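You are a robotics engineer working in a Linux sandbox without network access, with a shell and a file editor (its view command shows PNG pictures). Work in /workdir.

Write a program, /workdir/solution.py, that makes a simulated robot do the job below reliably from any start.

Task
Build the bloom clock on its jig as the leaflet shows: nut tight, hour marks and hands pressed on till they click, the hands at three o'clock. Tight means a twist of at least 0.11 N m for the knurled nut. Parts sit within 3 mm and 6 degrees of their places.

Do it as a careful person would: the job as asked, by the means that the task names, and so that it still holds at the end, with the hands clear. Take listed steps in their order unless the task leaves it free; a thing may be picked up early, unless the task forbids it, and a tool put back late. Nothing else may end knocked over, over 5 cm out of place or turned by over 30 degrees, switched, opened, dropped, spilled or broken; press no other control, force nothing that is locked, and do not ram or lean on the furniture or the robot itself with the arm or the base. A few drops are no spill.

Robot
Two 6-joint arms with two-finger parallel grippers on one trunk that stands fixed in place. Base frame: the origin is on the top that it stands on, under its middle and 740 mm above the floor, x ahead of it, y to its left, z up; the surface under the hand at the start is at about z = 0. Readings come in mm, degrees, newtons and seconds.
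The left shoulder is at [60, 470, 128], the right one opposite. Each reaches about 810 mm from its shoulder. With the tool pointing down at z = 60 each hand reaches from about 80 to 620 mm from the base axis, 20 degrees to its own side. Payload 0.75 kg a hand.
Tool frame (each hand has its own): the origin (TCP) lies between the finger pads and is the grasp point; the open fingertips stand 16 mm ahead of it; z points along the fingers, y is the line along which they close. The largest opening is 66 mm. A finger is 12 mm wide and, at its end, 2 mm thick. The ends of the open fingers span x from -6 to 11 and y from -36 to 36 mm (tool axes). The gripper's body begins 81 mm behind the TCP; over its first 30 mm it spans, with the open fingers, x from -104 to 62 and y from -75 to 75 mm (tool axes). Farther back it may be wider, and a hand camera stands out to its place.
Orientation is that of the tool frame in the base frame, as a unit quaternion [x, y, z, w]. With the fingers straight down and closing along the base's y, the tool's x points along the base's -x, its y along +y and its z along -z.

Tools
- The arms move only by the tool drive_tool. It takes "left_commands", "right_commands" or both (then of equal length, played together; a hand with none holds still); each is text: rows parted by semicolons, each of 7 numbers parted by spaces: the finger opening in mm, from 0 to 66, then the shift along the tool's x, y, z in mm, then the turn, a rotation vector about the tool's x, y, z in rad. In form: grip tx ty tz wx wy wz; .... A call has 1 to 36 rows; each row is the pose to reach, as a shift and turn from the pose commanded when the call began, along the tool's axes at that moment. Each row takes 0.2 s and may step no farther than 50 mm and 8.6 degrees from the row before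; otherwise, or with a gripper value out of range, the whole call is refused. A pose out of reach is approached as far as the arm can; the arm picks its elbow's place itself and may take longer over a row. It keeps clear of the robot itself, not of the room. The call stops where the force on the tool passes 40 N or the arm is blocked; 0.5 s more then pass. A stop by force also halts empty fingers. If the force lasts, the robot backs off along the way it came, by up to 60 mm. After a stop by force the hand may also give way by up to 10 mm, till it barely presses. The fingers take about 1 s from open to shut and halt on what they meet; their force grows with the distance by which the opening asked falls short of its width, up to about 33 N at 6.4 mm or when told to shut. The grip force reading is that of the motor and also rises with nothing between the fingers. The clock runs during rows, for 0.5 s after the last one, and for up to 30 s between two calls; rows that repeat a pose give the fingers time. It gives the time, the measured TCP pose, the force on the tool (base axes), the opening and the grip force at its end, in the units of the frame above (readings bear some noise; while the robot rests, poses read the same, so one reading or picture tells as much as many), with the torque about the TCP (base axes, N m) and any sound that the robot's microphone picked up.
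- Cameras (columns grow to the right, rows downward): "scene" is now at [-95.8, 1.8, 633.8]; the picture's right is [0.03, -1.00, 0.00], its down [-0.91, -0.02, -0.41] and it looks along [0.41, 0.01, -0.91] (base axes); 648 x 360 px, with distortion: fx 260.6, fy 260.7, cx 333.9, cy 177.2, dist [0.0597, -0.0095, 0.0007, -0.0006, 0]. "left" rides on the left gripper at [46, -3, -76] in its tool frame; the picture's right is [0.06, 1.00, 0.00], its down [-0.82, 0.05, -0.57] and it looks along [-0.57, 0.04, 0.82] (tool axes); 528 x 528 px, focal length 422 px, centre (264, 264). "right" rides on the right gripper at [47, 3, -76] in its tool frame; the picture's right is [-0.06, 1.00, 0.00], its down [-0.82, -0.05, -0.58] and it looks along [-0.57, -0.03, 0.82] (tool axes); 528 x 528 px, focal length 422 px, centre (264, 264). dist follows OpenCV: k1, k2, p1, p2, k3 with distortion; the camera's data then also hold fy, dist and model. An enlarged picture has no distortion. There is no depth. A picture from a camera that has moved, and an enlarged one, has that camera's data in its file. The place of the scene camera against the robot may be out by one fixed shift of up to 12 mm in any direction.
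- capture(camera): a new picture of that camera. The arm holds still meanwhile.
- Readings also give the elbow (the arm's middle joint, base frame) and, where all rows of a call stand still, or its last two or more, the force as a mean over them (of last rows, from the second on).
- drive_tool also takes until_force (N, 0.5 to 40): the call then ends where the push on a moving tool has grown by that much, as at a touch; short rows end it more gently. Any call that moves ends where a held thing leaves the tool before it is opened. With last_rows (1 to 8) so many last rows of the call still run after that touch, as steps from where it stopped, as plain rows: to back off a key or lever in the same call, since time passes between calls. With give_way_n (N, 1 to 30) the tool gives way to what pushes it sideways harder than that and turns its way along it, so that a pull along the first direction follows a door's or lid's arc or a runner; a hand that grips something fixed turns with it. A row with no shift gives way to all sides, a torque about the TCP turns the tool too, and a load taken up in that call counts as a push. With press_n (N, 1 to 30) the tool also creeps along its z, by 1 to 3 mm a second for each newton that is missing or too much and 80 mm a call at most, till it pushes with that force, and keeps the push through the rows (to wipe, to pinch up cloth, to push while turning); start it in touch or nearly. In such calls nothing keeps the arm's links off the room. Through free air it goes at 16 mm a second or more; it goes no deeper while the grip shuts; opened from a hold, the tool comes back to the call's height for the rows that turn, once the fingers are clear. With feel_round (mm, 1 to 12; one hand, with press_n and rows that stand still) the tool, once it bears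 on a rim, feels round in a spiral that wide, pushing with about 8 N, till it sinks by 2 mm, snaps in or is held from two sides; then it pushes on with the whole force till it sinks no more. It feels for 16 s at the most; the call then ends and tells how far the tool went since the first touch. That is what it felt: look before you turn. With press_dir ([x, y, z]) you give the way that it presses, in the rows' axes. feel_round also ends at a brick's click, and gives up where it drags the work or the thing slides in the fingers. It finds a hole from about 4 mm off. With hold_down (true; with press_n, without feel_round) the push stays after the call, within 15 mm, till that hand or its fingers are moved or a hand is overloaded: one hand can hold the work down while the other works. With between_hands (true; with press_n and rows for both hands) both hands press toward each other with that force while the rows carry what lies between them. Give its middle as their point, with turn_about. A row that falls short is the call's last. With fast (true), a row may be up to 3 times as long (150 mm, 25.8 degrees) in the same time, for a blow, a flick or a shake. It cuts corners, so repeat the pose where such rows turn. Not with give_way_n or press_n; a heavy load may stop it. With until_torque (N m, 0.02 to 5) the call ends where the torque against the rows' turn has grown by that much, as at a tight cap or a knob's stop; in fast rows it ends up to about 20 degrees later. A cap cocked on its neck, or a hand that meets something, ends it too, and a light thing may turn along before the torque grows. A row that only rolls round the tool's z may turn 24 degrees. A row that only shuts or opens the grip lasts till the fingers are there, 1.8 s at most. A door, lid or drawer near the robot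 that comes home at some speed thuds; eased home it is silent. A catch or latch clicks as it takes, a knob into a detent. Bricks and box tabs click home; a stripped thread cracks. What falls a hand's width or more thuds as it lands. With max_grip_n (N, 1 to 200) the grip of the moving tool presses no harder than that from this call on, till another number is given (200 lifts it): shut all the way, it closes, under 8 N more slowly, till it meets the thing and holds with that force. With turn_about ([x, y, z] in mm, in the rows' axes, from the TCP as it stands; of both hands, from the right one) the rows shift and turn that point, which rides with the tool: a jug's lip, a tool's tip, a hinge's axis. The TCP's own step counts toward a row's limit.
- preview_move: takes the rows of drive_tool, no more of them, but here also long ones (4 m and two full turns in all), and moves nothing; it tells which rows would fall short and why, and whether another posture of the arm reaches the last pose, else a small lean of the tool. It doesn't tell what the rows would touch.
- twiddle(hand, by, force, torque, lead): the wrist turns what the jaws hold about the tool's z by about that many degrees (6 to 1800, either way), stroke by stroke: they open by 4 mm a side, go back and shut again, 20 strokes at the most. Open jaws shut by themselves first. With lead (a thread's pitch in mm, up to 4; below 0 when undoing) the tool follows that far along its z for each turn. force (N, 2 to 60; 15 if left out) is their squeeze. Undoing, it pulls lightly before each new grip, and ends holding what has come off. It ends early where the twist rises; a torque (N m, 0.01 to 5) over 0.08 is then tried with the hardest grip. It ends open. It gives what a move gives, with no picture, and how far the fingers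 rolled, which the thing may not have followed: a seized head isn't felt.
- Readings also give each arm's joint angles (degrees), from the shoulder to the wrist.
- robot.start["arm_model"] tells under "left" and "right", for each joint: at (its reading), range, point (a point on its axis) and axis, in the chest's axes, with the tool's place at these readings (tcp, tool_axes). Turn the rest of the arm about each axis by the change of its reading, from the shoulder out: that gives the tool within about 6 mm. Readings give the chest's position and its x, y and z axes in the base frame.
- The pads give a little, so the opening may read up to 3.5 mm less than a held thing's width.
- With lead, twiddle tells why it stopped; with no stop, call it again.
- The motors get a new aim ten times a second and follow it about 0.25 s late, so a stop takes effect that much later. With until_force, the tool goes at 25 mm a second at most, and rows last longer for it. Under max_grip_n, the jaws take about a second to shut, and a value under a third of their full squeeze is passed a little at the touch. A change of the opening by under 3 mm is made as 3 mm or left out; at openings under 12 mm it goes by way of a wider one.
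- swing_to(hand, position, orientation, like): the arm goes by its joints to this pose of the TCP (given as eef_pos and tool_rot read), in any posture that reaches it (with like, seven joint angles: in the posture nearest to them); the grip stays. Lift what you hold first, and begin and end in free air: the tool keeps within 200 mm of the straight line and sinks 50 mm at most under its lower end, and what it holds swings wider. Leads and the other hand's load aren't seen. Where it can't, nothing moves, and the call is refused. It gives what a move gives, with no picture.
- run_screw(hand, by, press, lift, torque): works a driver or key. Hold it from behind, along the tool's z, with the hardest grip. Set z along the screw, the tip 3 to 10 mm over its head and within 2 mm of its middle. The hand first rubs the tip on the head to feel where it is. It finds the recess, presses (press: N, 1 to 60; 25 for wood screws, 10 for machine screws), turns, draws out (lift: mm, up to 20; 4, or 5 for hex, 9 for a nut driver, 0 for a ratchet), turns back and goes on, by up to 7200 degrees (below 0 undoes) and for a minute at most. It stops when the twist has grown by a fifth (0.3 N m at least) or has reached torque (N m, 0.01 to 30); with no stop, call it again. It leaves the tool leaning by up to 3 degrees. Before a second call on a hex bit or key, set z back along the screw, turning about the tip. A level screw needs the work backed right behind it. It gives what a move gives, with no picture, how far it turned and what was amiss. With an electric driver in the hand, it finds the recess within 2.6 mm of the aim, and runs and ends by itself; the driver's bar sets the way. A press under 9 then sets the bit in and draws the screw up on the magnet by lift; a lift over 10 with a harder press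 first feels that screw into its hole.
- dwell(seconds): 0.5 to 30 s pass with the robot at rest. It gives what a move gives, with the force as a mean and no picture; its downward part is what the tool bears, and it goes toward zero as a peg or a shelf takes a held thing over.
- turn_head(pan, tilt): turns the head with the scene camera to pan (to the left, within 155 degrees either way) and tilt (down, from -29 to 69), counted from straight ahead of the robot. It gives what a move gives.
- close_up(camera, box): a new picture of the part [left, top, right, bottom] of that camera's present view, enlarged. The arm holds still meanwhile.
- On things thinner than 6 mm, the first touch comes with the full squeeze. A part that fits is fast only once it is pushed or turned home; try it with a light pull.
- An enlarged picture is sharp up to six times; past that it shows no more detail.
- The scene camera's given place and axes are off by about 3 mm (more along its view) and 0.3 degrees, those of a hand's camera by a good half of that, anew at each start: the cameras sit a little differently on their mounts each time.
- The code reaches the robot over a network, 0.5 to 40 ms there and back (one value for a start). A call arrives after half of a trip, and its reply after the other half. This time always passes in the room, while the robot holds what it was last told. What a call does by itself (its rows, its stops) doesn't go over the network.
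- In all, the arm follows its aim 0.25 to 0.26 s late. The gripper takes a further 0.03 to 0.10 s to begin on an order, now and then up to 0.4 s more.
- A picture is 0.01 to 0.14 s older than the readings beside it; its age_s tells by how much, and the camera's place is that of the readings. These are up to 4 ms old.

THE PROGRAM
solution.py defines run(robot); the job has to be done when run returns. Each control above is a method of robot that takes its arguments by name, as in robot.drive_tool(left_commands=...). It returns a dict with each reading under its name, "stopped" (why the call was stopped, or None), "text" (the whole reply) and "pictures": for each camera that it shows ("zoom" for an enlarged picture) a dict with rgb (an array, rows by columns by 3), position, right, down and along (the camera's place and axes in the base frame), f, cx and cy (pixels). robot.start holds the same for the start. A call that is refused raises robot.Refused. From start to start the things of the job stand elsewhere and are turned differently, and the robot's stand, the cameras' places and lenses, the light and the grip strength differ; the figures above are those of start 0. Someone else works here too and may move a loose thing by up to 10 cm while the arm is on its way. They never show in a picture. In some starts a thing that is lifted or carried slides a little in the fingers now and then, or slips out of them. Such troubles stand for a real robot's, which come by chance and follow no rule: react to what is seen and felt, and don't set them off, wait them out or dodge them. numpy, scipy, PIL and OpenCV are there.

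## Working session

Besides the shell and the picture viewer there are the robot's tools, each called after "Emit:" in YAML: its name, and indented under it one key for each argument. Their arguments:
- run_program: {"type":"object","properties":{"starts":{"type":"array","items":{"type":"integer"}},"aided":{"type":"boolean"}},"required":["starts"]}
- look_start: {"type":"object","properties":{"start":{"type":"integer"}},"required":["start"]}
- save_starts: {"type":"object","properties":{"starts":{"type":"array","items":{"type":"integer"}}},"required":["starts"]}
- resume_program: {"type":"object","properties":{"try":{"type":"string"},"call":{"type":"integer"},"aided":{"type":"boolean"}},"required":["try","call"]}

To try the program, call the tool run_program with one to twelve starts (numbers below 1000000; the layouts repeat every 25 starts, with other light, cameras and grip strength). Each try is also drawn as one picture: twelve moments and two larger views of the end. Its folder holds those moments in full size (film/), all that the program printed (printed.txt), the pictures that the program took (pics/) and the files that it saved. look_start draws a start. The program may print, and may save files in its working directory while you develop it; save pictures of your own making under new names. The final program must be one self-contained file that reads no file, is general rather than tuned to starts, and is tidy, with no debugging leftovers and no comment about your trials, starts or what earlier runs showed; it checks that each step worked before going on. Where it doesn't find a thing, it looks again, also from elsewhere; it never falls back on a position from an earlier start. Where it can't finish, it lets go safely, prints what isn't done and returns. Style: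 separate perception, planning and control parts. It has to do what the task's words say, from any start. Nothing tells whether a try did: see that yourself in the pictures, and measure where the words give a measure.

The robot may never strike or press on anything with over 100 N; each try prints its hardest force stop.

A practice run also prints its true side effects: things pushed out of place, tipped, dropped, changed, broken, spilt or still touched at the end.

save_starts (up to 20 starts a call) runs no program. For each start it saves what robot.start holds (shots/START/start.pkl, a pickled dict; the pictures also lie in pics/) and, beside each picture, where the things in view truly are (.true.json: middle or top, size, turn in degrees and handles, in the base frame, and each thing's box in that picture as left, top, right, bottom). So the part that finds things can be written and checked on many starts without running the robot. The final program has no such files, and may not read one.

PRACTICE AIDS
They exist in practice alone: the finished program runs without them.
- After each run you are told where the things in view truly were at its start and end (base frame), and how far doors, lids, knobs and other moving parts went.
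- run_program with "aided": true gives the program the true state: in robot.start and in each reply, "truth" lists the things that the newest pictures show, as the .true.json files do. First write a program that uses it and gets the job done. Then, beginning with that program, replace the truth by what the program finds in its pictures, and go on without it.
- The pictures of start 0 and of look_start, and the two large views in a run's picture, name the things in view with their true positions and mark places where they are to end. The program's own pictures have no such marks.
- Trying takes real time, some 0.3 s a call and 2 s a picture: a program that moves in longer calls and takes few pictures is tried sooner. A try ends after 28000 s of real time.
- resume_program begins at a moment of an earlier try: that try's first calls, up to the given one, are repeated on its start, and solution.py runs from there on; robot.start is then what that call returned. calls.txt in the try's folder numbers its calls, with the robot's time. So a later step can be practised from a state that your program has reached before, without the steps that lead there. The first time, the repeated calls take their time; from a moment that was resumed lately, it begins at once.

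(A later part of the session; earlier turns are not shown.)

```bash
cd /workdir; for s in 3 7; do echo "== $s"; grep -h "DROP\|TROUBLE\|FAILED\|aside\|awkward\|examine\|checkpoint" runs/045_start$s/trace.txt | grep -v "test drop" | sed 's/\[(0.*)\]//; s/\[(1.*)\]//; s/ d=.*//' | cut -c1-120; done
```

```text
== 3
== checkpoint finding the kit call 83 t=113.2
== checkpoint measuring the jig call 86 t=117.4
  2 t=126 examine movement [ 188.58 -143.03    0.  ] tilt 0.0 
== checkpoint movement call 124 t=155.4
 13 t=163 examine washer [ 402.4  -356.62   21.  ] tilt 0.0 
 18 t=179 DROP at=[ 412.51 -157.78  143.31]
 21 t=191 examine washer [ 419.81 -219.84   12.  ] tilt 0.0 
 26 t=213 DROP at=[ 405.33 -355.52  145.06]
 29 t=224 examine NONE washer [ 401.45 -361.04   21.  ] 
 30 t=227 examine washer [ 401.16 -359.08   22.25] tilt 55.5 [((1.0), 'wa', 55), ((1.0), 'wa', 55), ((1.0), 'wa', 55), (
 35 t=248 DROP at=[ 417.97 -304.74  100.77]
 38 t=260 examine washer [ 453.92 -346.32   12.  ] tilt 0.0 
 43 t=280 DROP at=[366.25 -45.49 127.47]
 55 t=333 examine NONE washer [402.74  16.73  12.  ] 
 56 t=340 examine washer [396.99   3.4   23.46] tilt 66.8 [((0.78), 'wa', 84), ((0.73), 'wa', 84), ((0.99), 'wa', 69), (
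 57 t=340 awkward p=[396.99   3.4   23.46] axis=[ 0.24 -0.89  0.39]
 61 t=355 aside p=[396.99   3.4   23.46] axis=[ 0.24 -0.89  0.39]
 64 t=379 examine washer [ 291.   -348.56    0.  ] tilt 0.0 
 69 t=399 DROP at=[ 407.39 -184.95  145.35]
 72 t=412 examine washer [ 413.94 -218.47   12.  ] tilt 0.0 
== checkpoint washer call 400 t=450.0
== checkpoint face call 446 t=498.4
 98 t=512 examine nut [ 169.36 -264.34    0.  ] tilt 0.0 
103 t=525 DROP at=[325.64 -76.83 140.26]
108 t=546 examine nut [ 275.57 -124.42    0.  ] tilt 0.0 
113 t=562 DROP at=[ 198.91 -212.89  135.16]
116 t=574 examine nut [ 167.41 -259.3     9.  ] tilt 180.0 
117 t=574 awkward p=[ 167.41 -259.3     9.  ] axis=[ 0.  0. -1.]
121 t=584 aside p=[ 167.41 -259.3     9.  ] axis=[ 0.  0. -1.]
124 t=610 examine NONE nut [ 390.48 -426.25   11.08] 
125 t=613 examine NONE nut [ 390.48 -426.25   11.08] [((0.0), 'nu', 43), ((0.0), 'nu', 53), ((0.0), 'nu', 148), ((0.0), 
141 t=691 TROUBLE why=no nut can be taken
158 t=772 TROUBLE why=no nut can be taken
175 t=852 TROUBLE why=no nut can be taken
176 t=852 FAILED
== checkpoint measuring the face call 735 t=926.3
179 t=933 examine hour hand [ 194.22 -304.28    0.  ] tilt 0.0 
184 t=953 DROP at=[366.74 -44.54 131.84]
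187 t=966 examine hour hand [322.49 -98.5   65.04] tilt 0.0 
192 t=987 DROP at=[364.93 -68.17 134.22]
195 t=999 examine hour hand [ 343.74 -112.54   65.04] tilt 0.0 
200 t=1018 DROP at=[367.05 -54.54 132.27]
203 t=1031 examine hour hand [397.61 -79.94  65.04] tilt 0.0 
208 t=1049 DROP at=[ 277.11 -206.94  124.93]
211 t=1062 examine NONE hour hand [ 260.82 -227.94    0.  ] 
212 t=1065 examine hour hand [ 261.05 -226.87    6.61] tilt 90.0 [((0.94), 'ho', 90), ((0.95), 'ho', 90), ((0.95), 'ho',
213 t=1065 awkward p=[ 261.05 -226.87    6.61] axis=[-1.   -0.03  0.  ]
214 t=1089 examine minute hand [ 217.09 -537.34    0.  ] tilt 0.0 
218 t=1112 aside p=[ 261.05 -226.87    6.61] axis=[-1.   -0.03  0.  ]
221 t=1137 examine hour hand [ 149.94 -149.09    0.  ] tilt 0.0 
== checkpoint hour hand call 966 t=1175.0
240 t=1202 DROP at=[ 411.52 -367.55  120.41]
243 t=1214 examine NONE minute hand [ 385.11 -444.4     0.  ] 
244 t=1217 examine minute hand [ 383.89 -442.16    7.83] tilt 174.2 [((0.65), 'mi', 2), ((0.93), 'mi', 174), ((0.93), 'm
245 t=1217 awkward p=[ 383.89 -442.16    7.83] axis=[ 0.09 -0.05 -0.99]
249 t=1263 aside p=[ 383.89 -442.16    7.83] axis=[ 0.09 -0.05 -0.99]
251 t=1288 examine NONE minute hand [ 371.63 -462.09    0.  ] 
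252 t=1292 examine minute hand [ 370.72 -460.52    7.85] tilt 173.3 [((1.0), 'mi', 173), ((1.0), 'mi', 173), ((1.0), 'mi
253 t=1292 awkward p=[ 370.72 -460.52    7.85] axis=[ 0.06 -0.1  -0.99]
257 t=1336 aside p=[ 370.72 -460.52    7.85] axis=[ 0.06 -0.1  -0.99]
260 t=1366 examine NONE minute hand [ 151.35 -154.04    0.  ] 
261 t=1369 examine minute hand [ 151.98 -156.65    6.7 ] tilt 90.1 [((1.0), 'mi', 90), ((0.85), 'ho', 87), ((0.85), 'ho'
262 t=1369 awkward p=[ 151.98 -156.65    6.7 ] axis=[-0.38  0.93 -0.  ]
266 t=1408 aside p=[ 151.98 -156.65    6.7 ] axis=[-0.38  0.93 -0.  ]
269 t=1439 examine minute hand [ 161.7  -149.92    0.  ] tilt 0.0 
274 t=1459 DROP at=[ 326.08 -464.74  137.07]
277 t=1470 examine NONE minute hand [ 272.35 -507.92    0.  ] 
278 t=1476 examine minute hand [ 271.71 -506.76    8.38] tilt 172.8 [((0.84), 'mi', 4), ((1.0), 'mi', 173), ((0.99), 'mi
279 t=1476 awkward p=[ 271.71 -506.76    8.38] axis=[-0.12  0.01 -0.99]
283 t=1512 aside p=[ 271.71 -506.76    8.38] axis=[-0.12  0.01 -0.99]
284 t=1524 DROP at=[ 399.93 -408.72  112.52]
287 t=1537 examine minute hand [ 349.19 -476.38    0.  ] tilt 0.0 
289 t=1541 TROUBLE why=the minute hand is no longer where it was
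291 t=1549 examine minute hand [ 262.77 -452.52    0.  ] tilt 0.0 
296 t=1570 DROP at=[ 310.14 -461.7   157.02]
299 t=1579 examine NONE minute hand [ 256.11 -498.74    0.  ] 
300 t=1586 examine minute hand [ 254.68 -497.3     9.39] tilt 172.3 [((0.68), 'mi', 7), ((0.97), 'mi', 172), ((0.61), 'h
301 t=1586 awkward p=[ 254.68 -497.3     9.39] axis=[ 0.13 -0.04 -0.99]
305 t=1627 aside p=[ 254.68 -497.3     9.39] axis=[ 0.13 -0.04 -0.99]
308 t=1657 examine NONE minute hand [ 250.72 -321.14    0.  ] 
309 t=1661 examine minute hand [ 250.07 -320.48    7.8 ] tilt 174.0 [((0.68), 'mi', 4), ((0.99), 'mi', 174), ((1.0), 'mi
310 t=1661 awkward p=[ 250.07 -320.48    7.8 ] axis=[ 0.04  0.1  -0.99]
314 t=1698 aside p=[ 250.07 -320.48    7.8 ] axis=[ 0.04  0.1  -0.99]
332 t=1797 TROUBLE why=no minute hand can be taken
349 t=1877 TROUBLE why=no minute hand can be taken
366 t=1956 TROUBLE why=no minute hand can be taken
367 t=1956 FAILED
== 7
== checkpoint finding the kit call 81 t=136.6
== checkpoint measuring the jig call 84 t=140.6
  2 t=148 examine movement [ 487.6  -173.57    0.  ] tilt 0.0 
== checkpoint movement call 125 t=186.6
 13 t=193 examine washer [ 401.39 -407.72   21.  ] tilt 0.0 
 18 t=206 DROP at=[ 407.3  -406.41  144.88]
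 21 t=217 examine washer [ 402.09 -406.91   21.  ] tilt 0.0 
 26 t=232 DROP at=[371.78 -93.71 136.24]
 31 t=255 examine washer [ 373.46 -110.14   56.  ] tilt 0.0 
 36 t=276 DROP at=[ 430.79 -270.76  142.77]
 39 t=288 examine washer [ 422.34 -344.31   12.  ] tilt 0.0 
 44 t=304 DROP at=[ 430.54 -268.74  143.47]
 47 t=316 examine washer [ 420.03 -342.49   12.  ] tilt 0.0 
 52 t=336 DROP at=[ 407.2  -406.17  144.88]
 55 t=348 examine NONE washer [ 401.39 -388.57   12.  ] 
 56 t=351 examine washer [ 397.76 -385.03   17.07] tilt 22.8 [((1.0), 'wa', 23), ((1.0), 'wa', 23), ((1.0), 'wa', 23), (
 63 t=394 examine washer [ 150.76 -151.93    0.  ] tilt 0.0 
== checkpoint washer call 375 t=429.6
== checkpoint face call 419 t=476.9
 90 t=490 examine nut [ 173.98 -279.4    -0.  ] tilt 0.0 
 95 t=506 DROP at=[ 344.95 -112.29  132.92]
 98 t=518 examine nut [ 249.84 -177.46    9.  ] tilt 180.0 
 99 t=518 awkward p=[ 249.84 -177.46    9.  ] axis=[ 0.  0. -1.]
103 t=536 aside p=[ 249.84 -177.46    9.  ] axis=[ 0.  0. -1.]
106 t=561 examine NONE nut [ 150.17 -146.97   11.89] 
107 t=564 examine NONE nut [ 150.17 -146.97   11.89] [((0.0), 'nu', 55), ((0.0), 'nu', 109), ((0.0), 'nu', 83), ((0.0), 
111 t=590 examine NONE nut [ 347.29 -153.21   65.  ] 
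112 t=593 examine nut [ 327.65 -145.49   73.28] tilt 81.5 [((0.0), 'nu', 78), ((0.34), 'nu', 121), ((0.0), 'nu', 104), (
116 t=614 TROUBLE why=the nut is not between the fingers
121 t=645 examine NONE nut [ 346.72 -153.25   65.  ] 
122 t=648 examine nut [ 328.   -144.89   73.24] tilt 81.6 [((0.34), 'nu', 121), ((0.74), 'nu', 73), ((0.74), 'nu', 101),
126 t=670 TROUBLE why=the nut is not between the fingers
131 t=701 examine NONE nut [ 346.73 -153.45   65.  ] 
132 t=704 examine nut [ 338.7 -151.    65. ] tilt 0.0 [((0.61), 'nu', 132), ((0.37), 'nu', 69), ((0.35), 'nu', 122), ((0
136 t=720 TROUBLE why=the nut is not between the fingers
137 t=724 FAILED
== checkpoint measuring the face call 621 t=807.2
140 t=812 examine hour hand [  86.08 -347.36    0.  ] tilt 0.0 
141 t=812 awkward p=[  86.08 -347.36    0.  ] axis=[0. 0. 1.]
142 t=817 examine minute hand [ 203.42 -476.95    0.  ] tilt 0.0 
149 t=864 examine hour hand [ 288.18 -350.16   -0.  ] tilt 0.0 
154 t=878 DROP at=[ 377.3  -138.75  132.94]
157 t=891 examine hour hand [ 364.37 -241.17   10.89] tilt 0.0 
162 t=914 DROP at=[ 372.45 -172.73  150.23]
165 t=926 examine hour hand [ 356.98 -247.31   12.  ] tilt 0.0 
170 t=943 DROP at=[ 293.78 -346.34  132.89]
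173 t=955 examine NONE hour hand [ 277.27 -345.73    0.  ] 
174 t=959 examine hour hand [ 277.77 -344.31    8.42] tilt 170.4 [((0.99), 'ho', 170), ((0.98), 'ho', 170), ((0.64), 'ho
175 t=959 awkward p=[ 277.77 -344.31    8.42] axis=[ 0.13  0.11 -0.99]
179 t=995 aside p=[ 277.77 -344.31    8.42] axis=[ 0.13  0.11 -0.99]
180 t=1006 DROP at=[ 221.15 -237.38   98.61]
183 t=1021 examine hour hand [ 222.91 -261.14    0.  ] tilt 0.0 
== checkpoint hour hand call 860 t=1053.6
202 t=1078 DROP at=[344.54 -89.1  125.97]
205 t=1093 examine minute hand [347.59 -94.37  65.04] tilt 0.0 
210 t=1114 DROP at=[ 331.02 -370.33  165.83]
213 t=1124 examine minute hand [ 306.28 -419.72    0.  ] tilt 0.0 
218 t=1141 DROP at=[ 276.84 -435.1   154.79]
221 t=1151 examine minute hand [ 174.48 -463.05    0.  ] tilt 0.0 
222 t=1151 awkward p=[ 174.48 -463.05    0.  ] axis=[0. 0. 1.]
223 t=1170 examine small mark [ 198.1 -427.2    0. ] tilt 0.0 
227 t=1180 aside p=[ 198.1 -427.2    0. ] axis=[0. 0. 1.]
230 t=1196 awkward p=[ 174.48 -463.05    0.  ] axis=[0. 0. 1.]
246 t=1302 TROUBLE why=no minute hand can be taken
248 t=1307 awkward p=[ 174.48 -463.05    0.  ] axis=[0. 0. 1.]
253 t=1351 examine NONE hour hand [ 193.58 -495.96    0.  ] 
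254 t=1359 examine minute hand [ 174.89 -463.16    0.07] tilt 0.4 [((0.94), 'mi', 0), ((0.58), 'ho', 5), ((0.58), 'ho', 
255 t=1359 awkward p=[ 174.89 -463.16    0.07] axis=[0.01 0.01 1.  ]
256 t=1359 TROUBLE why=no minute hand can be taken
258 t=1401 awkward p=[ 174.89 -463.16    0.07] axis=[0.01 0.01 1.  ]
263 t=1444 examine NONE hour hand [ 193.82 -495.2     0.  ] 
264 t=1452 examine minute hand [ 174.46 -463.35   -0.53] tilt 0.5 [((0.94), 'mi', 1), ((0.59), 'ho', 4), ((0.59), 'ho', 
265 t=1452 awkward p=[ 174.46 -463.35   -0.53] axis=[0.01 0.01 1.  ]
266 t=1452 TROUBLE why=no minute hand can be taken
267 t=1487 FAILED
```

```bash
cd /workdir; ls; wc -l src/*; cat final.sh; cat build.sh
```

```text
__pycache__
build.sh
ckpt
exp
final.sh
pics
runs
sheet.py
shots
solution.py
src
start0
sub.py
tmp
tr.sh
why.sh
    17 src/a_head.py
    89 src/b_dims.py
   186 src/c_geometry.py
   196 src/d_view.py
   123 src/d_zedges.py
    99 src/e_face.py
   150 src/f_survey.py
   265 src/g_close.py
    72 src/j_calibration.py
   162 src/k_bench.py
   204 src/l_plan.py
   194 src/l_transfer.py
    44 src/l_zface.py
   222 src/m_arm.py
    57 src/n_cameras.py
   136 src/p_rig.py
   260 src/q_hand.py
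    92 src/r_pair.py
   316 src/s_job.py
    37 src/t_run.py
  2921 total
#!/bin/bash
# the final file: src without the development lines
cat src/*.py | grep -v '^ *\(trace(\|LOG\|shares = \[round\|shares.append\|checkpoint(\)' > solution.py; python3 -m py_compile solution.py
#!/bin/bash
# build.sh [extra.py]: src/*.py (+ an experiment) -> solution.py
cd /workdir; cat src/*.py $@ > solution.py; python3 -m py_compile solution.py
```

```bash
cd /workdir; cat src/a_head.py src/b_dims.py src/d_zedges.py src/f_survey.py
```

```text
"""Builds the bloom clock on its jig.

Lengths are in mm, angles in degrees, forces in N. Poses are 4 x 4 matrices in the base frame.
The parts of this file: dimensions, geometry, perception, calibration, planning, control, the job.
"""
from collections import namedtuple
from contextlib import suppress
from functools import lru_cache, partial
from heapq import heapify, heappop, heappush
from itertools import islice, product

import cv2
import numpy as np
from scipy.optimize import least_squares
from scipy.spatial import ConvexHull
from scipy.spatial.transform import Rotation

# ======================================================================================
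# Dimensions of the robot and of the kit
# ======================================================================================

SHOULDER = {"left": np.array([60.0, 470.0, 128.0]), "right": np.array([60.0, -470.0, 128.0])}
JOINT_SENSE = {"left": np.array([-1, 1, 1, -1, 1, -1]), "right": np.ones(6)}
UPPER_ARM = np.array([59.55, 0.0, 300.0])
FOREARM = 300.0
WRIST_TO_TCP = 200.0
# The ranges in which the joints are used; the elbow and the wrist always stay bent.
JOINT_LOW = np.array([-120, -90, 38, -110, 20, -172])
JOINT_HIGH = np.array([150, 66, 168, 110, 120, 172])
# The back of the right elbow has to stay on this side of the wall.
ELBOW_LEAST_Y = -542.0
WIDE_OPEN = 66.0
CAMERA_PLACE = {"left": np.array([46.44, -2.77, -76.1]), "right": np.array([46.44, 2.77, -76.1])}
FINGERTIP_Z = 16.0
FINGERTIPS, FINGER_CORNER = np.array([3.45, 0.0, FINGERTIP_Z]), np.array([-1.4, 0.0, FINGERTIP_Z])
# Sections of a finger: height over its end, least and most x, inner and outer y beyond half the opening.
FINGER = np.array([[0, -1.6, 8.5, -0.2, 1.2], [70, -28, 27, 7, 30], [92, -20, 20, 7, 30]])
# The rest of a hand as boxes in its tool frame: rail, camera, bracket, wrist.
HAND_BOXES = [((-42, -78, -105), (30, 78, -74)), ((20, -14, -102), (62, 14, -74)),
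              ((-106, -31, -148), (-30, 31, -92)), ((-45, -33, -235), (35, 33, -100))]
LINK_RADIUS = 40.0

# The part of the table on which the kit may lie.
BENCH_LOW, BENCH_HIGH = np.array([-10.0, -660.0]), np.array([680.0, 350.0])
LEAFLET_HALF_WIDTH, LEAFLET_HEIGHT, LEAFLET_LEAN = 215.0, 270.0, 33.0
BOARD_HALF, BOARD_TOP = (57.0, 92.5), 12.0
BOARD_POST = np.array([0.0, -74.5, 0.0])

# The jig's frame lies on the table under its middle, with x toward twelve o'clock.
JIG_RADIUS, JIG_TOP = 95.0, 12.0
JIG_SCREWS = np.array([[0, 62.1, 13.0], [0, -62.1, 13.0]])
POST_CIRCLE, POST_RADIUS, POST_TOP = 84.0, 5.0, 58.8
# The jig is screwed to the bench. In its frame: the wall, and the next work place with the corner of its leaflet.
WALL_Y, NEIGHBOUR_Y, NEIGHBOUR_LEAFLET = -541.0, 400.0, np.array([165.0, 455.0, 0.0])
NEST_OUTER, NEST_INNER, NEST_GAP, NEST_FLOOR, NEST_TOP = 33.9, 28.75, 14.2, 40.0, 48.5

FACE_RADIUS = 90.0
FACE_THICKNESS = 6.0
FACE_REST_RADIUS, FACE_REST_TOP = 48.0, 45.0
# The face's frame lies in its painted side, with x toward twelve o'clock.
HOUR_HOLES = np.array([[74 * np.cos(hour * np.pi / 6), -74 * np.sin(hour * np.pi / 6), 0] for hour in range(12)])
RING_RADII = {"large mark": (4.4, 6.0), "small mark": (2.9, 4.5)}
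HOUR_SIZE = ["small mark" if hour % 3 else "large mark" for hour in range(12)]

# How pink the painting is near the rim, every half hour from twelve on, as on the leaflet.
PINKNESS = np.array([0, 0, 1, 1, 1, 1, 1, 8, 3, 3, 7, 9, 7, 0, 1, 0, 2, 4, 6, 3, 0, 1, 0, 0])

# A part's frame lies in the middle of its foot, with z up its axis; a clock hand points along x.
Part = namedtuple("Part", "kind frame")
# The round pieces of each part, as (radius, height) of their edges from the foot up.
PIECES = {
    "small mark": [[(1.7, 0), (2.7, 1), (2.7, 5)], [(6.5, 5), (6.5, 12.8), (5.3, 14)]],
    "large mark": [[(3.2, 0), (4.2, 1), (4.2, 5)], [(9.5, 5), (9.5, 12.8), (8.3, 14)]],
    "washer": [[(12.7, 0), (13, 0.3), (13, 2.7), (12.7, 3)]],
    "nut": [[(10.5, 0), (11, 0.5), (11, 8.5), (10.5, 9)]],
    "hour hand": [[(6.97, 0), (6.97, 7.55), (6.53, 8)]],
    "minute hand": [[(6.97, 0), (6.97, 7.55), (6.53, 8)]],
    "movement": [[(4, 16), (4, 32.7), (3, 34.7)], [(2.5, 34.7), (2.5, 42.6), (1.9, 43.3)], [(1.5, 43.3), (1.5, 49.3), (0.9, 50)]],
}
BORE = {"washer": 4.45, "nut": 4.33, "hour hand": 2.69, "minute hand": 1.67}
NUT_COUNTERSINK = 5.39  # on its underside
BLADE_LENGTH = {"hour hand": 47.0, "minute hand": 66.0}
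BLADE_HALF_WIDTH = {"hour hand": 5.45, "minute hand": 4.0}
MARKS = ("small mark", "large mark")
ROUND = (*MARKS, "washer", "nut")
PRESSED = (*MARKS, *BLADE_LENGTH)
# Where a part is gripped: its width there, the height of that piece's middle, how far down the fingertips
# may reach, and the squeeze.
Grip = namedtuple("Grip", "width middle lowest squeeze")
GRIPS = {"small mark": Grip(13, 9.5, 6.8, 200), "large mark": Grip(19, 9.5, 6.8, 200), "washer": Grip(26, 1.5, 0.7, 6),
         "nut": Grip(22, 4.5, 2.2, 200), "hour hand": Grip(14, 4, 2.6, 200), "minute hand": Grip(14, 4, 2.6, 200),
         "movement": Grip(8, 25, 20, 200)}
CASE_HALF, CASE_TOP = 28.0, 16.0
MARK_PIN = 5.0
# The heights over its seat at which a part meets something that it has to slip into or onto, and how true it must be there.
GATES = {"small mark": [(5.0, 0.35)], "large mark": [(5.0, 0.35)], "movement": [(8.5, 0.35)], "washer": [(34.0, 1.0), (18.7, 0.4)],
         "nut": [(25.0, 1.0), (9.7, 0.4)], "hour hand": [(15.0, 0.6), (8.3, 0.3)], "minute hand": [(7.0, 0.3)]}
# How high over its seat a part comes to rest before it is pressed or screwed on.
LOOSE_HEIGHT = {"small mark": 1.0, "large mark": 1.0, "movement": 0.0, "washer": 0.0, "nut": 6.1, "hour hand": 1.0, "minute hand": 1.0}
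# The heights of the seats over the movement's foot.
SEAT_HEIGHT = {"washer": 16.0, "nut": 25.0, "hour hand": 35.0, "minute hand": 43.3}
FACE_HEIGHT = NEST_FLOOR + 25.0
NUT_TWIST, THREAD_PITCH = 0.22, 1.0
WASHER_REST = 21.0




# ======================================================================================
# Perception: fitting outlines to edges
# ======================================================================================
# An outline is a function of a view and a frame. It lists pairs of an image and of the edges to be seen in it.
# An edge is a point and a direction in that frame. A one-channel image is brighter on an edge's left.

LEAST_STEP, GRAIN_STEP = 4.0, 8.5
# Where an outline lies best, the share of its edges in sight that are met there, and how many are in sight.
Fit = namedtuple("Fit", "frame share count")


def evidence(fit):
    return (fit.share - 0.45) * fit.count


def polygon_edges(corners, step, closed=True):
    """Edges at even steps along a polygon."""
    corners = np.asarray(corners, float)
    if closed:
        corners = np.r_[corners, corners[:1]]
    sides = np.diff(corners, axis=0)
    lengths = np.linalg.norm(sides, axis=1)
    ends, count = np.cumsum(lengths), max(3, int(lengths.sum() / step))
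    places = (np.arange(count) + 0.5) * ends[-1] / count
    side = np.searchsorted(ends, places)
    return np.stack([corners[side + 1] - unit(sides[side]) * (ends[side] - places)[:, None], unit(sides[side])], 1)


def circle_edges(radius, height, count):
    return np.stack([circle(radius, height, count), circle(1.0, 0.0, count) @ rot_z(-90)], 1)


def silhouette_edges(view, frame, corners, step, behind=()):
    """The edges that bound a convex body in a picture, but for those within the outline of other bodies."""
    pixels = view.project(apply(frame, corners)).astype(np.float32)
    edges = polygon_edges(corners[cv2.convexHull(pixels, clockwise=True, returnPoints=False).ravel()], step)
    for body in behind:
        edges = edges[~view.overlaps(apply(frame, edges[:, 0]), apply(frame, body))]
    return edges


def edges_in_sight(view, frame, edges):
    """Those edges that can be seen, with their pixels and their normals in the picture."""
    points = apply(frame, edges[:, 0])
    pixels = view.project(points)
    along = unit(view.project(points + 0.01 * edges[:, 1] @ frame[:3, :3].T) - pixels)
    shown = view.shows(pixels, 3) & ~view.hidden(points)
    return edges[shown], pixels[shown], (along[:, ::-1] * [-1, 1])[shown]


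def step_across(before, after):
    return np.linalg.norm(before - after, axis=2) if before.ndim == 3 else before - after


def search_outline(view, outline, frame, reach, grain=0.6):
    """Shifts a frame across the line of sight to where most of its outline meets a step."""
    scale, steps = view.scale(frame[:3, 3]), np.arange(-int(reach / grain), int(reach / grain) + 1) * grain
    shifts = np.stack(np.meshgrid(steps, steps, indexing="ij"), -1).reshape(-1, 1, 2) * scale
    heights = []
    for image, edges in outline(view, frame):
        _, pixels, normals = edges_in_sight(view, frame, edges)
        if len(pixels):
            heights.append(step_across(*(view.sample(image, pixels + shifts + side * grain * scale * normals) for side in (-1, 1))))
    if not heights:
        return Fit(frame, 0.0, 0)
    heights = np.concatenate(heights, 1)
    place, share = peak(np.tanh(heights / 16).mean(1).reshape(len(steps), -1))
    pixel = view.project(frame[:3, 3]) + place * grain * scale
    return Fit(pose(view.eye + view.ray(pixel) * np.linalg.norm(frame[:3, 3] - view.eye), frame[:3, :3]), share, heights.shape[1])


def sharpest_steps(view, image, pixels, normals, span):
    """Looks across edges, this many pixels either way, for the sharpest step: gives its pixel and its height."""
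    steps = np.arange(-14, 15) * span / 12
    lines = pixels[:, None] + steps[:, None] * normals[:, None]
    along = (normals[:, ::-1] * [1, -1])[:, None]
    profiles = np.mean([view.sample(image, lines + aside * along) for aside in (-2, -1, 0, 1, 2)], 0)
    falls = step_across(profiles[:, :-3] + profiles[:, 1:-2], profiles[:, 2:-1] + profiles[:, 3:])
    middles = (steps[:-3] + steps[3:]) / 2
    best = 1 + np.argmax((falls * (1 - 0.4 * (middles / span) ** 2))[:, 1:-1], axis=1)
    before, at, after = (falls[np.arange(len(best)), best + side] for side in (-1, 0, 1))
    fine = np.clip(0.5 * (before - after) / np.minimum(before - 2 * at + after, -1e-9), -1, 1)
    return pixels + (middles[best] + fine * span / 12)[:, None] * normals, at


def fit_outline(views, outline, frame, spreads, reaches=(1.2, 0.6, 0.3)):
    """Moves a thing's frame till its outline lies on the edges in the pictures.

    The spreads tell how far it may shift along each axis of the base frame, and turn about each of its own.
    """
    free, spreads = np.flatnonzero(spreads), np.asarray(spreads, float)
    expected, change = frame, np.zeros(6)

    def changed(values):
        change[free] = values
        return pose(expected[:3, 3] + change[:3], expected[:3, :3] @ nudge(change)[:3, :3])

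    for reach in reaches:
        seen, steps = [], []
        for view in views:
            scale = view.scale(frame[:3, 3])
            for image, edges in outline(view, frame):
                edges, pixels, normals = edges_in_sight(view, frame, edges)
                if len(edges):
                    found, heights = sharpest_steps(view, image, pixels, normals, max(reach * scale, 3.0))
                    clear = heights > LEAST_STEP
                    seen.append((view, edges[clear, 0], found[clear], normals[clear] / max(reach * scale / 5, 0.5)))
                    steps.extend(heights)
        if sum(len(points) for _, points, _, _ in seen) < 10:
            return Fit(frame, 0.0, 0)

        def misses(values):
            moved = changed(values)
            across = np.concatenate([((view.project(apply(moved, points)) - found) * weights).sum(1)
                                     for view, points, found, weights in seen])
            return np.r_[np.sign(across) * np.sqrt(np.log1p(across ** 2)), 1.5 * values / spreads[free]]

        fit = least_squares(misses, change[free], method="lm", max_nfev=12 * (len(free) + 1))
        frame = changed(fit.x)
    met = (np.abs(fit.fun[:-len(free)]) < 1.6).sum() * (np.median(steps) > GRAIN_STEP)
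    return Fit(frame, float(met / len(steps)), len(steps))


# ======================================================================================
# Perception: finding things roughly, in an overhead picture in which the table's grey is 100
# ======================================================================================

BENCH_MIDDLE, BENCH_REACH = (BENCH_LOW + BENCH_HIGH) / 2, (BENCH_HIGH - BENCH_LOW).max() / 2


def best_match(view, image, height, kernels, per_mm, middle=BENCH_MIDDLE, reach=BENCH_REACH):
    """The level frame at which one of these kernels, listed by their turn, fits an image best, and how well."""
    rim = max(len(kernel) for kernel in kernels.values()) // 2
    flat = view.flatten(image.astype(np.float32), pose([*middle[:2], height]), reach + rim / per_mm, per_mm)
    matches = {turn: peak(cv2.matchTemplate(flat, kernel, cv2.TM_CCORR)) for turn, kernel in kernels.items()}
    turn = max(matches, key=lambda turn: matches[turn][1])
    return pose([*middle[:2] + matches[turn][0] / per_mm, 0], rot_z(turn)), matches[turn][1]


def patches(view, mask, least, most):
    """The pixels of each patch in a mask whose area on the table lies between these, in square mm."""
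    count, labels, stats, _ = cv2.connectedComponentsWithStats(mask.astype(np.uint8))
    for label in range(1, count):
        left, top, width, height, size = stats[label]
        if least < size / view.scale(view.on_plane([left, top], 0)) ** 2 < most:
            yield np.argwhere(labels[top:top + height, left:left + width] == label)[:, ::-1] + [left + 0.5, top + 0.5]


def values_at(image, pixels):
    return image[pixels[:, 1].astype(int), pixels[:, 0].astype(int)]


def tidied(mask, gaps, specks=1):
    """A mask with its narrow gaps filled and its narrow specks taken away; both widths are in pixels."""
    closed = cv2.morphologyEx(mask.astype(np.uint8), cv2.MORPH_CLOSE, cv2.getStructuringElement(cv2.MORPH_ELLIPSE, (gaps, gaps)))
    return cv2.morphologyEx(closed, cv2.MORPH_OPEN, cv2.getStructuringElement(cv2.MORPH_ELLIPSE, (specks, specks)))


def wood_mask(view):
    return (yellow_share(view) > 0.25) & (view.rgb[..., 1] > 0.6 * view.rgb[..., 0])


def gold_mask(view):
    red, green, _ = np.moveaxis(view.rgb, -1, 0)
    share = yellow_share(view)
    return ((share > 0.61) | (share > 0.3) & (red > 190)) & (green > 0.5 * red)


def find_leaflet(view):
    """The frame in the middle of the leaflet's foot, with x pointing behind it, by its white margin."""
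    kernels = {turn: box_kernel((5, LEAFLET_HALF_WIDTH), 12, turn, 0.4, front_only=True) for turn in range(-24, 25)}
    frame, score = best_match(view, np.clip(view.rgb.min(2) - 95, 0, 30), 0, kernels, 0.4)
    return frame @ pose([-10, 0, 0]) if score > 8 else None


def find_jig(view):
    """The jig's frame, by its round base and its two screws."""
    wood = wood_mask(view)
    frame, score = best_match(view, wood, JIG_TOP, {0: ring_kernel(0, JIG_RADIUS, 12, 0.5)}, 0.5)
    matches = [best_match(view, ~wood, screw[2], {0: ring_kernel(0, 4, 4, 2)}, 2, screw, 18) for screw in apply(frame, JIG_SCREWS)]
    left, right = (screw[:3, 3] for screw, _ in matches)
    if min(score, *(strength for _, strength in matches)) < 0.4 or abs(flat_distance(left, right) - 2 * JIG_SCREWS[0, 1]) > 6:
        return None
    return pose((left + right) / 2, rot_z(heading(left - right) - 90))


def find_board(view, jig):
    """The frame of the board on which some of the parts are laid out."""
    wood = (yellow_share(view) > 0.25).astype(np.float32)
    cv2.fillConvexPoly(wood, view.project(apply(jig, circle(JIG_RADIUS + 3, JIG_TOP))).astype(np.int32), 0)
    kernels = {turn: box_kernel(np.add(BOARD_HALF, 3), 10, turn, 0.3) for turn in range(-42, 43, 3)}
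    frame, score = best_match(view, wood, BOARD_TOP / 2, kernels, 0.3)
    if score < 0.55:
        return None
    corners = box_corners((-BOARD_HALF[0], -BOARD_HALF[1], 0), (*BOARD_HALF, BOARD_TOP))
    image = 100 * yellow_share(view).clip(0, 0.42)
    return fit_outline([view], lambda view, frame: [(image, silhouette_edges(view, frame, corners, 6))],
                       frame, (5, 5, 0, 0, 0, 3), (8, 4, 2)).frame


def find_movement(view, bench):
    """Gold with a dark square case round it."""
    dark = (brightness(view) < 62) & (view.rgb.min(2) > 0.65 * view.rgb.max(2))
    gold = tidied(gold_mask(view), 5)
    kernels = {turn: box_kernel((CASE_HALF + 2, CASE_HALF + 2), 10, turn, 0.5) for turn in range(-45, 45, 5)}
    cases = []
    for pixels in patches(view, gold, 25, 400):
        foot = bench.foot_under(view, pixels.mean(0), 25)
        if view.flatten(dark.astype(np.float32), pose(foot + CASE_TOP * UP), 20, 0.5).mean() > 0.55:
            cases.append((*best_match(view, dark | gold, foot[2] + CASE_TOP / 2, kernels, 0.5, foot, 14), foot[2]))
    return [Part("movement", shifted(frame, height * UP)) for frame, score, height in cases if score > 0.4][:1]


def find_marks(view, bench):
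    """Gold patches, the largest first, each taken to stand upright."""
    sized = []
    for pixels in patches(view, tidied(gold_mask(view), 5, 7), 75, 900):
        foot = bench.foot_under(view, pixels.mean(0), 9)
        if bench.on_board(foot, 8):
            foot = view.on_plane(pixels.mean(0), BOARD_TOP - MARK_PIN + 9) - 9 * UP
        slant = flat_distance(foot, view.eye) / view.eye[2]
        sized.append((len(pixels) / view.scale(foot) ** 2 / (195 + 130 * slant), foot))
    return [Part("large mark" if size > 1 else "small mark", pose(foot)) for size, foot in sorted(sized, key=lambda item: -item[0])]


def find_washer(view, bench):
    washers = []
    for pixels in patches(view, (redness(view) > 20) & (yellow_share(view) > 0.62), 250, 900):
        foot = view.on_plane(pixels.mean(0), WASHER_REST + 1.5) - 1.5 * UP
        if bench.board is None or flat_distance(foot, apply(bench.board, BOARD_POST)) > 12:
            foot = bench.foot_under(view, pixels.mean(0), 1.5)
        washers.append(Part("washer", pose(foot)))
    return washers


def find_hands(view, bench):
    """Teal patches: the hub is where one is thickest, the tip lies farthest from it."""
    mask, hands = (tealness(view) > 22) & (view.rgb[..., 0] < 0.5 * view.rgb[..., 1]), []
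    thickness = cv2.distanceTransform(tidied(mask, 13), cv2.DIST_L2, 5)
    for pixels in patches(view, mask, 220, 1100):
        depth = values_at(thickness, pixels)
        hub = bench.foot_under(view, pixels[depth > 0.8 * depth.max()].mean(0), 4)
        reaches = view.on_plane(pixels, hub[2] + 1) - hub
        tip = reaches[np.argmax(np.linalg.norm(reaches, axis=1))]
        kind = min(BLADE_LENGTH, key=lambda kind: abs(BLADE_LENGTH[kind] - 1 - np.linalg.norm(tip)))
        hands.append(Part(kind, pose(hub, rot_z(heading(tip)))))
    return hands


def find_nut(view, bench):
    """Dark bores with an even grey ring round them, the clearest first."""
    per_mm, light = view.scale(np.zeros(3)), brightness(view)
    grey = (view.rgb.min(2) > 0.75 * view.rgb.max(2)) & (light > 62)
    ring, bore = (np.maximum(ring_kernel(*radii, 1, per_mm), 0) for radii in ((5.5, 9.5), (0, 3.4)))
    shade = cv2.filter2D(light, -1, bore) / (cv2.filter2D(light, -1, ring) + 1)
    likely = (shade < 0.5) & (cv2.filter2D(grey.astype(np.float32), -1, ring) > 0.9)
    spots = sorted(patches(view, likely, 0, 60), key=lambda pixels: values_at(shade, pixels).min())
    return [Part("nut", pose(bench.foot_under(view, pixels.mean(0), 9))) for pixels in spots]


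def find_parts(view, bench):
    """All that looks like a loose part of the kit and lies where one can."""
    for part in bench.fitted:
        bodies = map(turned_body, PIECES[part.kind]) if part.kind == "movement" else bodies_of(part.kind)
        for corners in (apply(part.frame, body) for body in bodies):
            if not bench.on_face(corners[0]) or corners[:, 2].max() > bench.face[2, 3] + 1:
                view.paint_over(corners, (100, 100, 100), 4)
    cases = find_movement(view, bench)
    others = [part for find in (find_marks, find_washer, find_hands, find_nut) for part in find(view, bench)
              if not any(flat_distance(part.frame[:3, 3], case.frame[:3, 3]) < 1.2 * CASE_HALF for case in cases)]
    return [part for part in cases + others if bench.may_lie_at(part.frame[:3, 3])]
```

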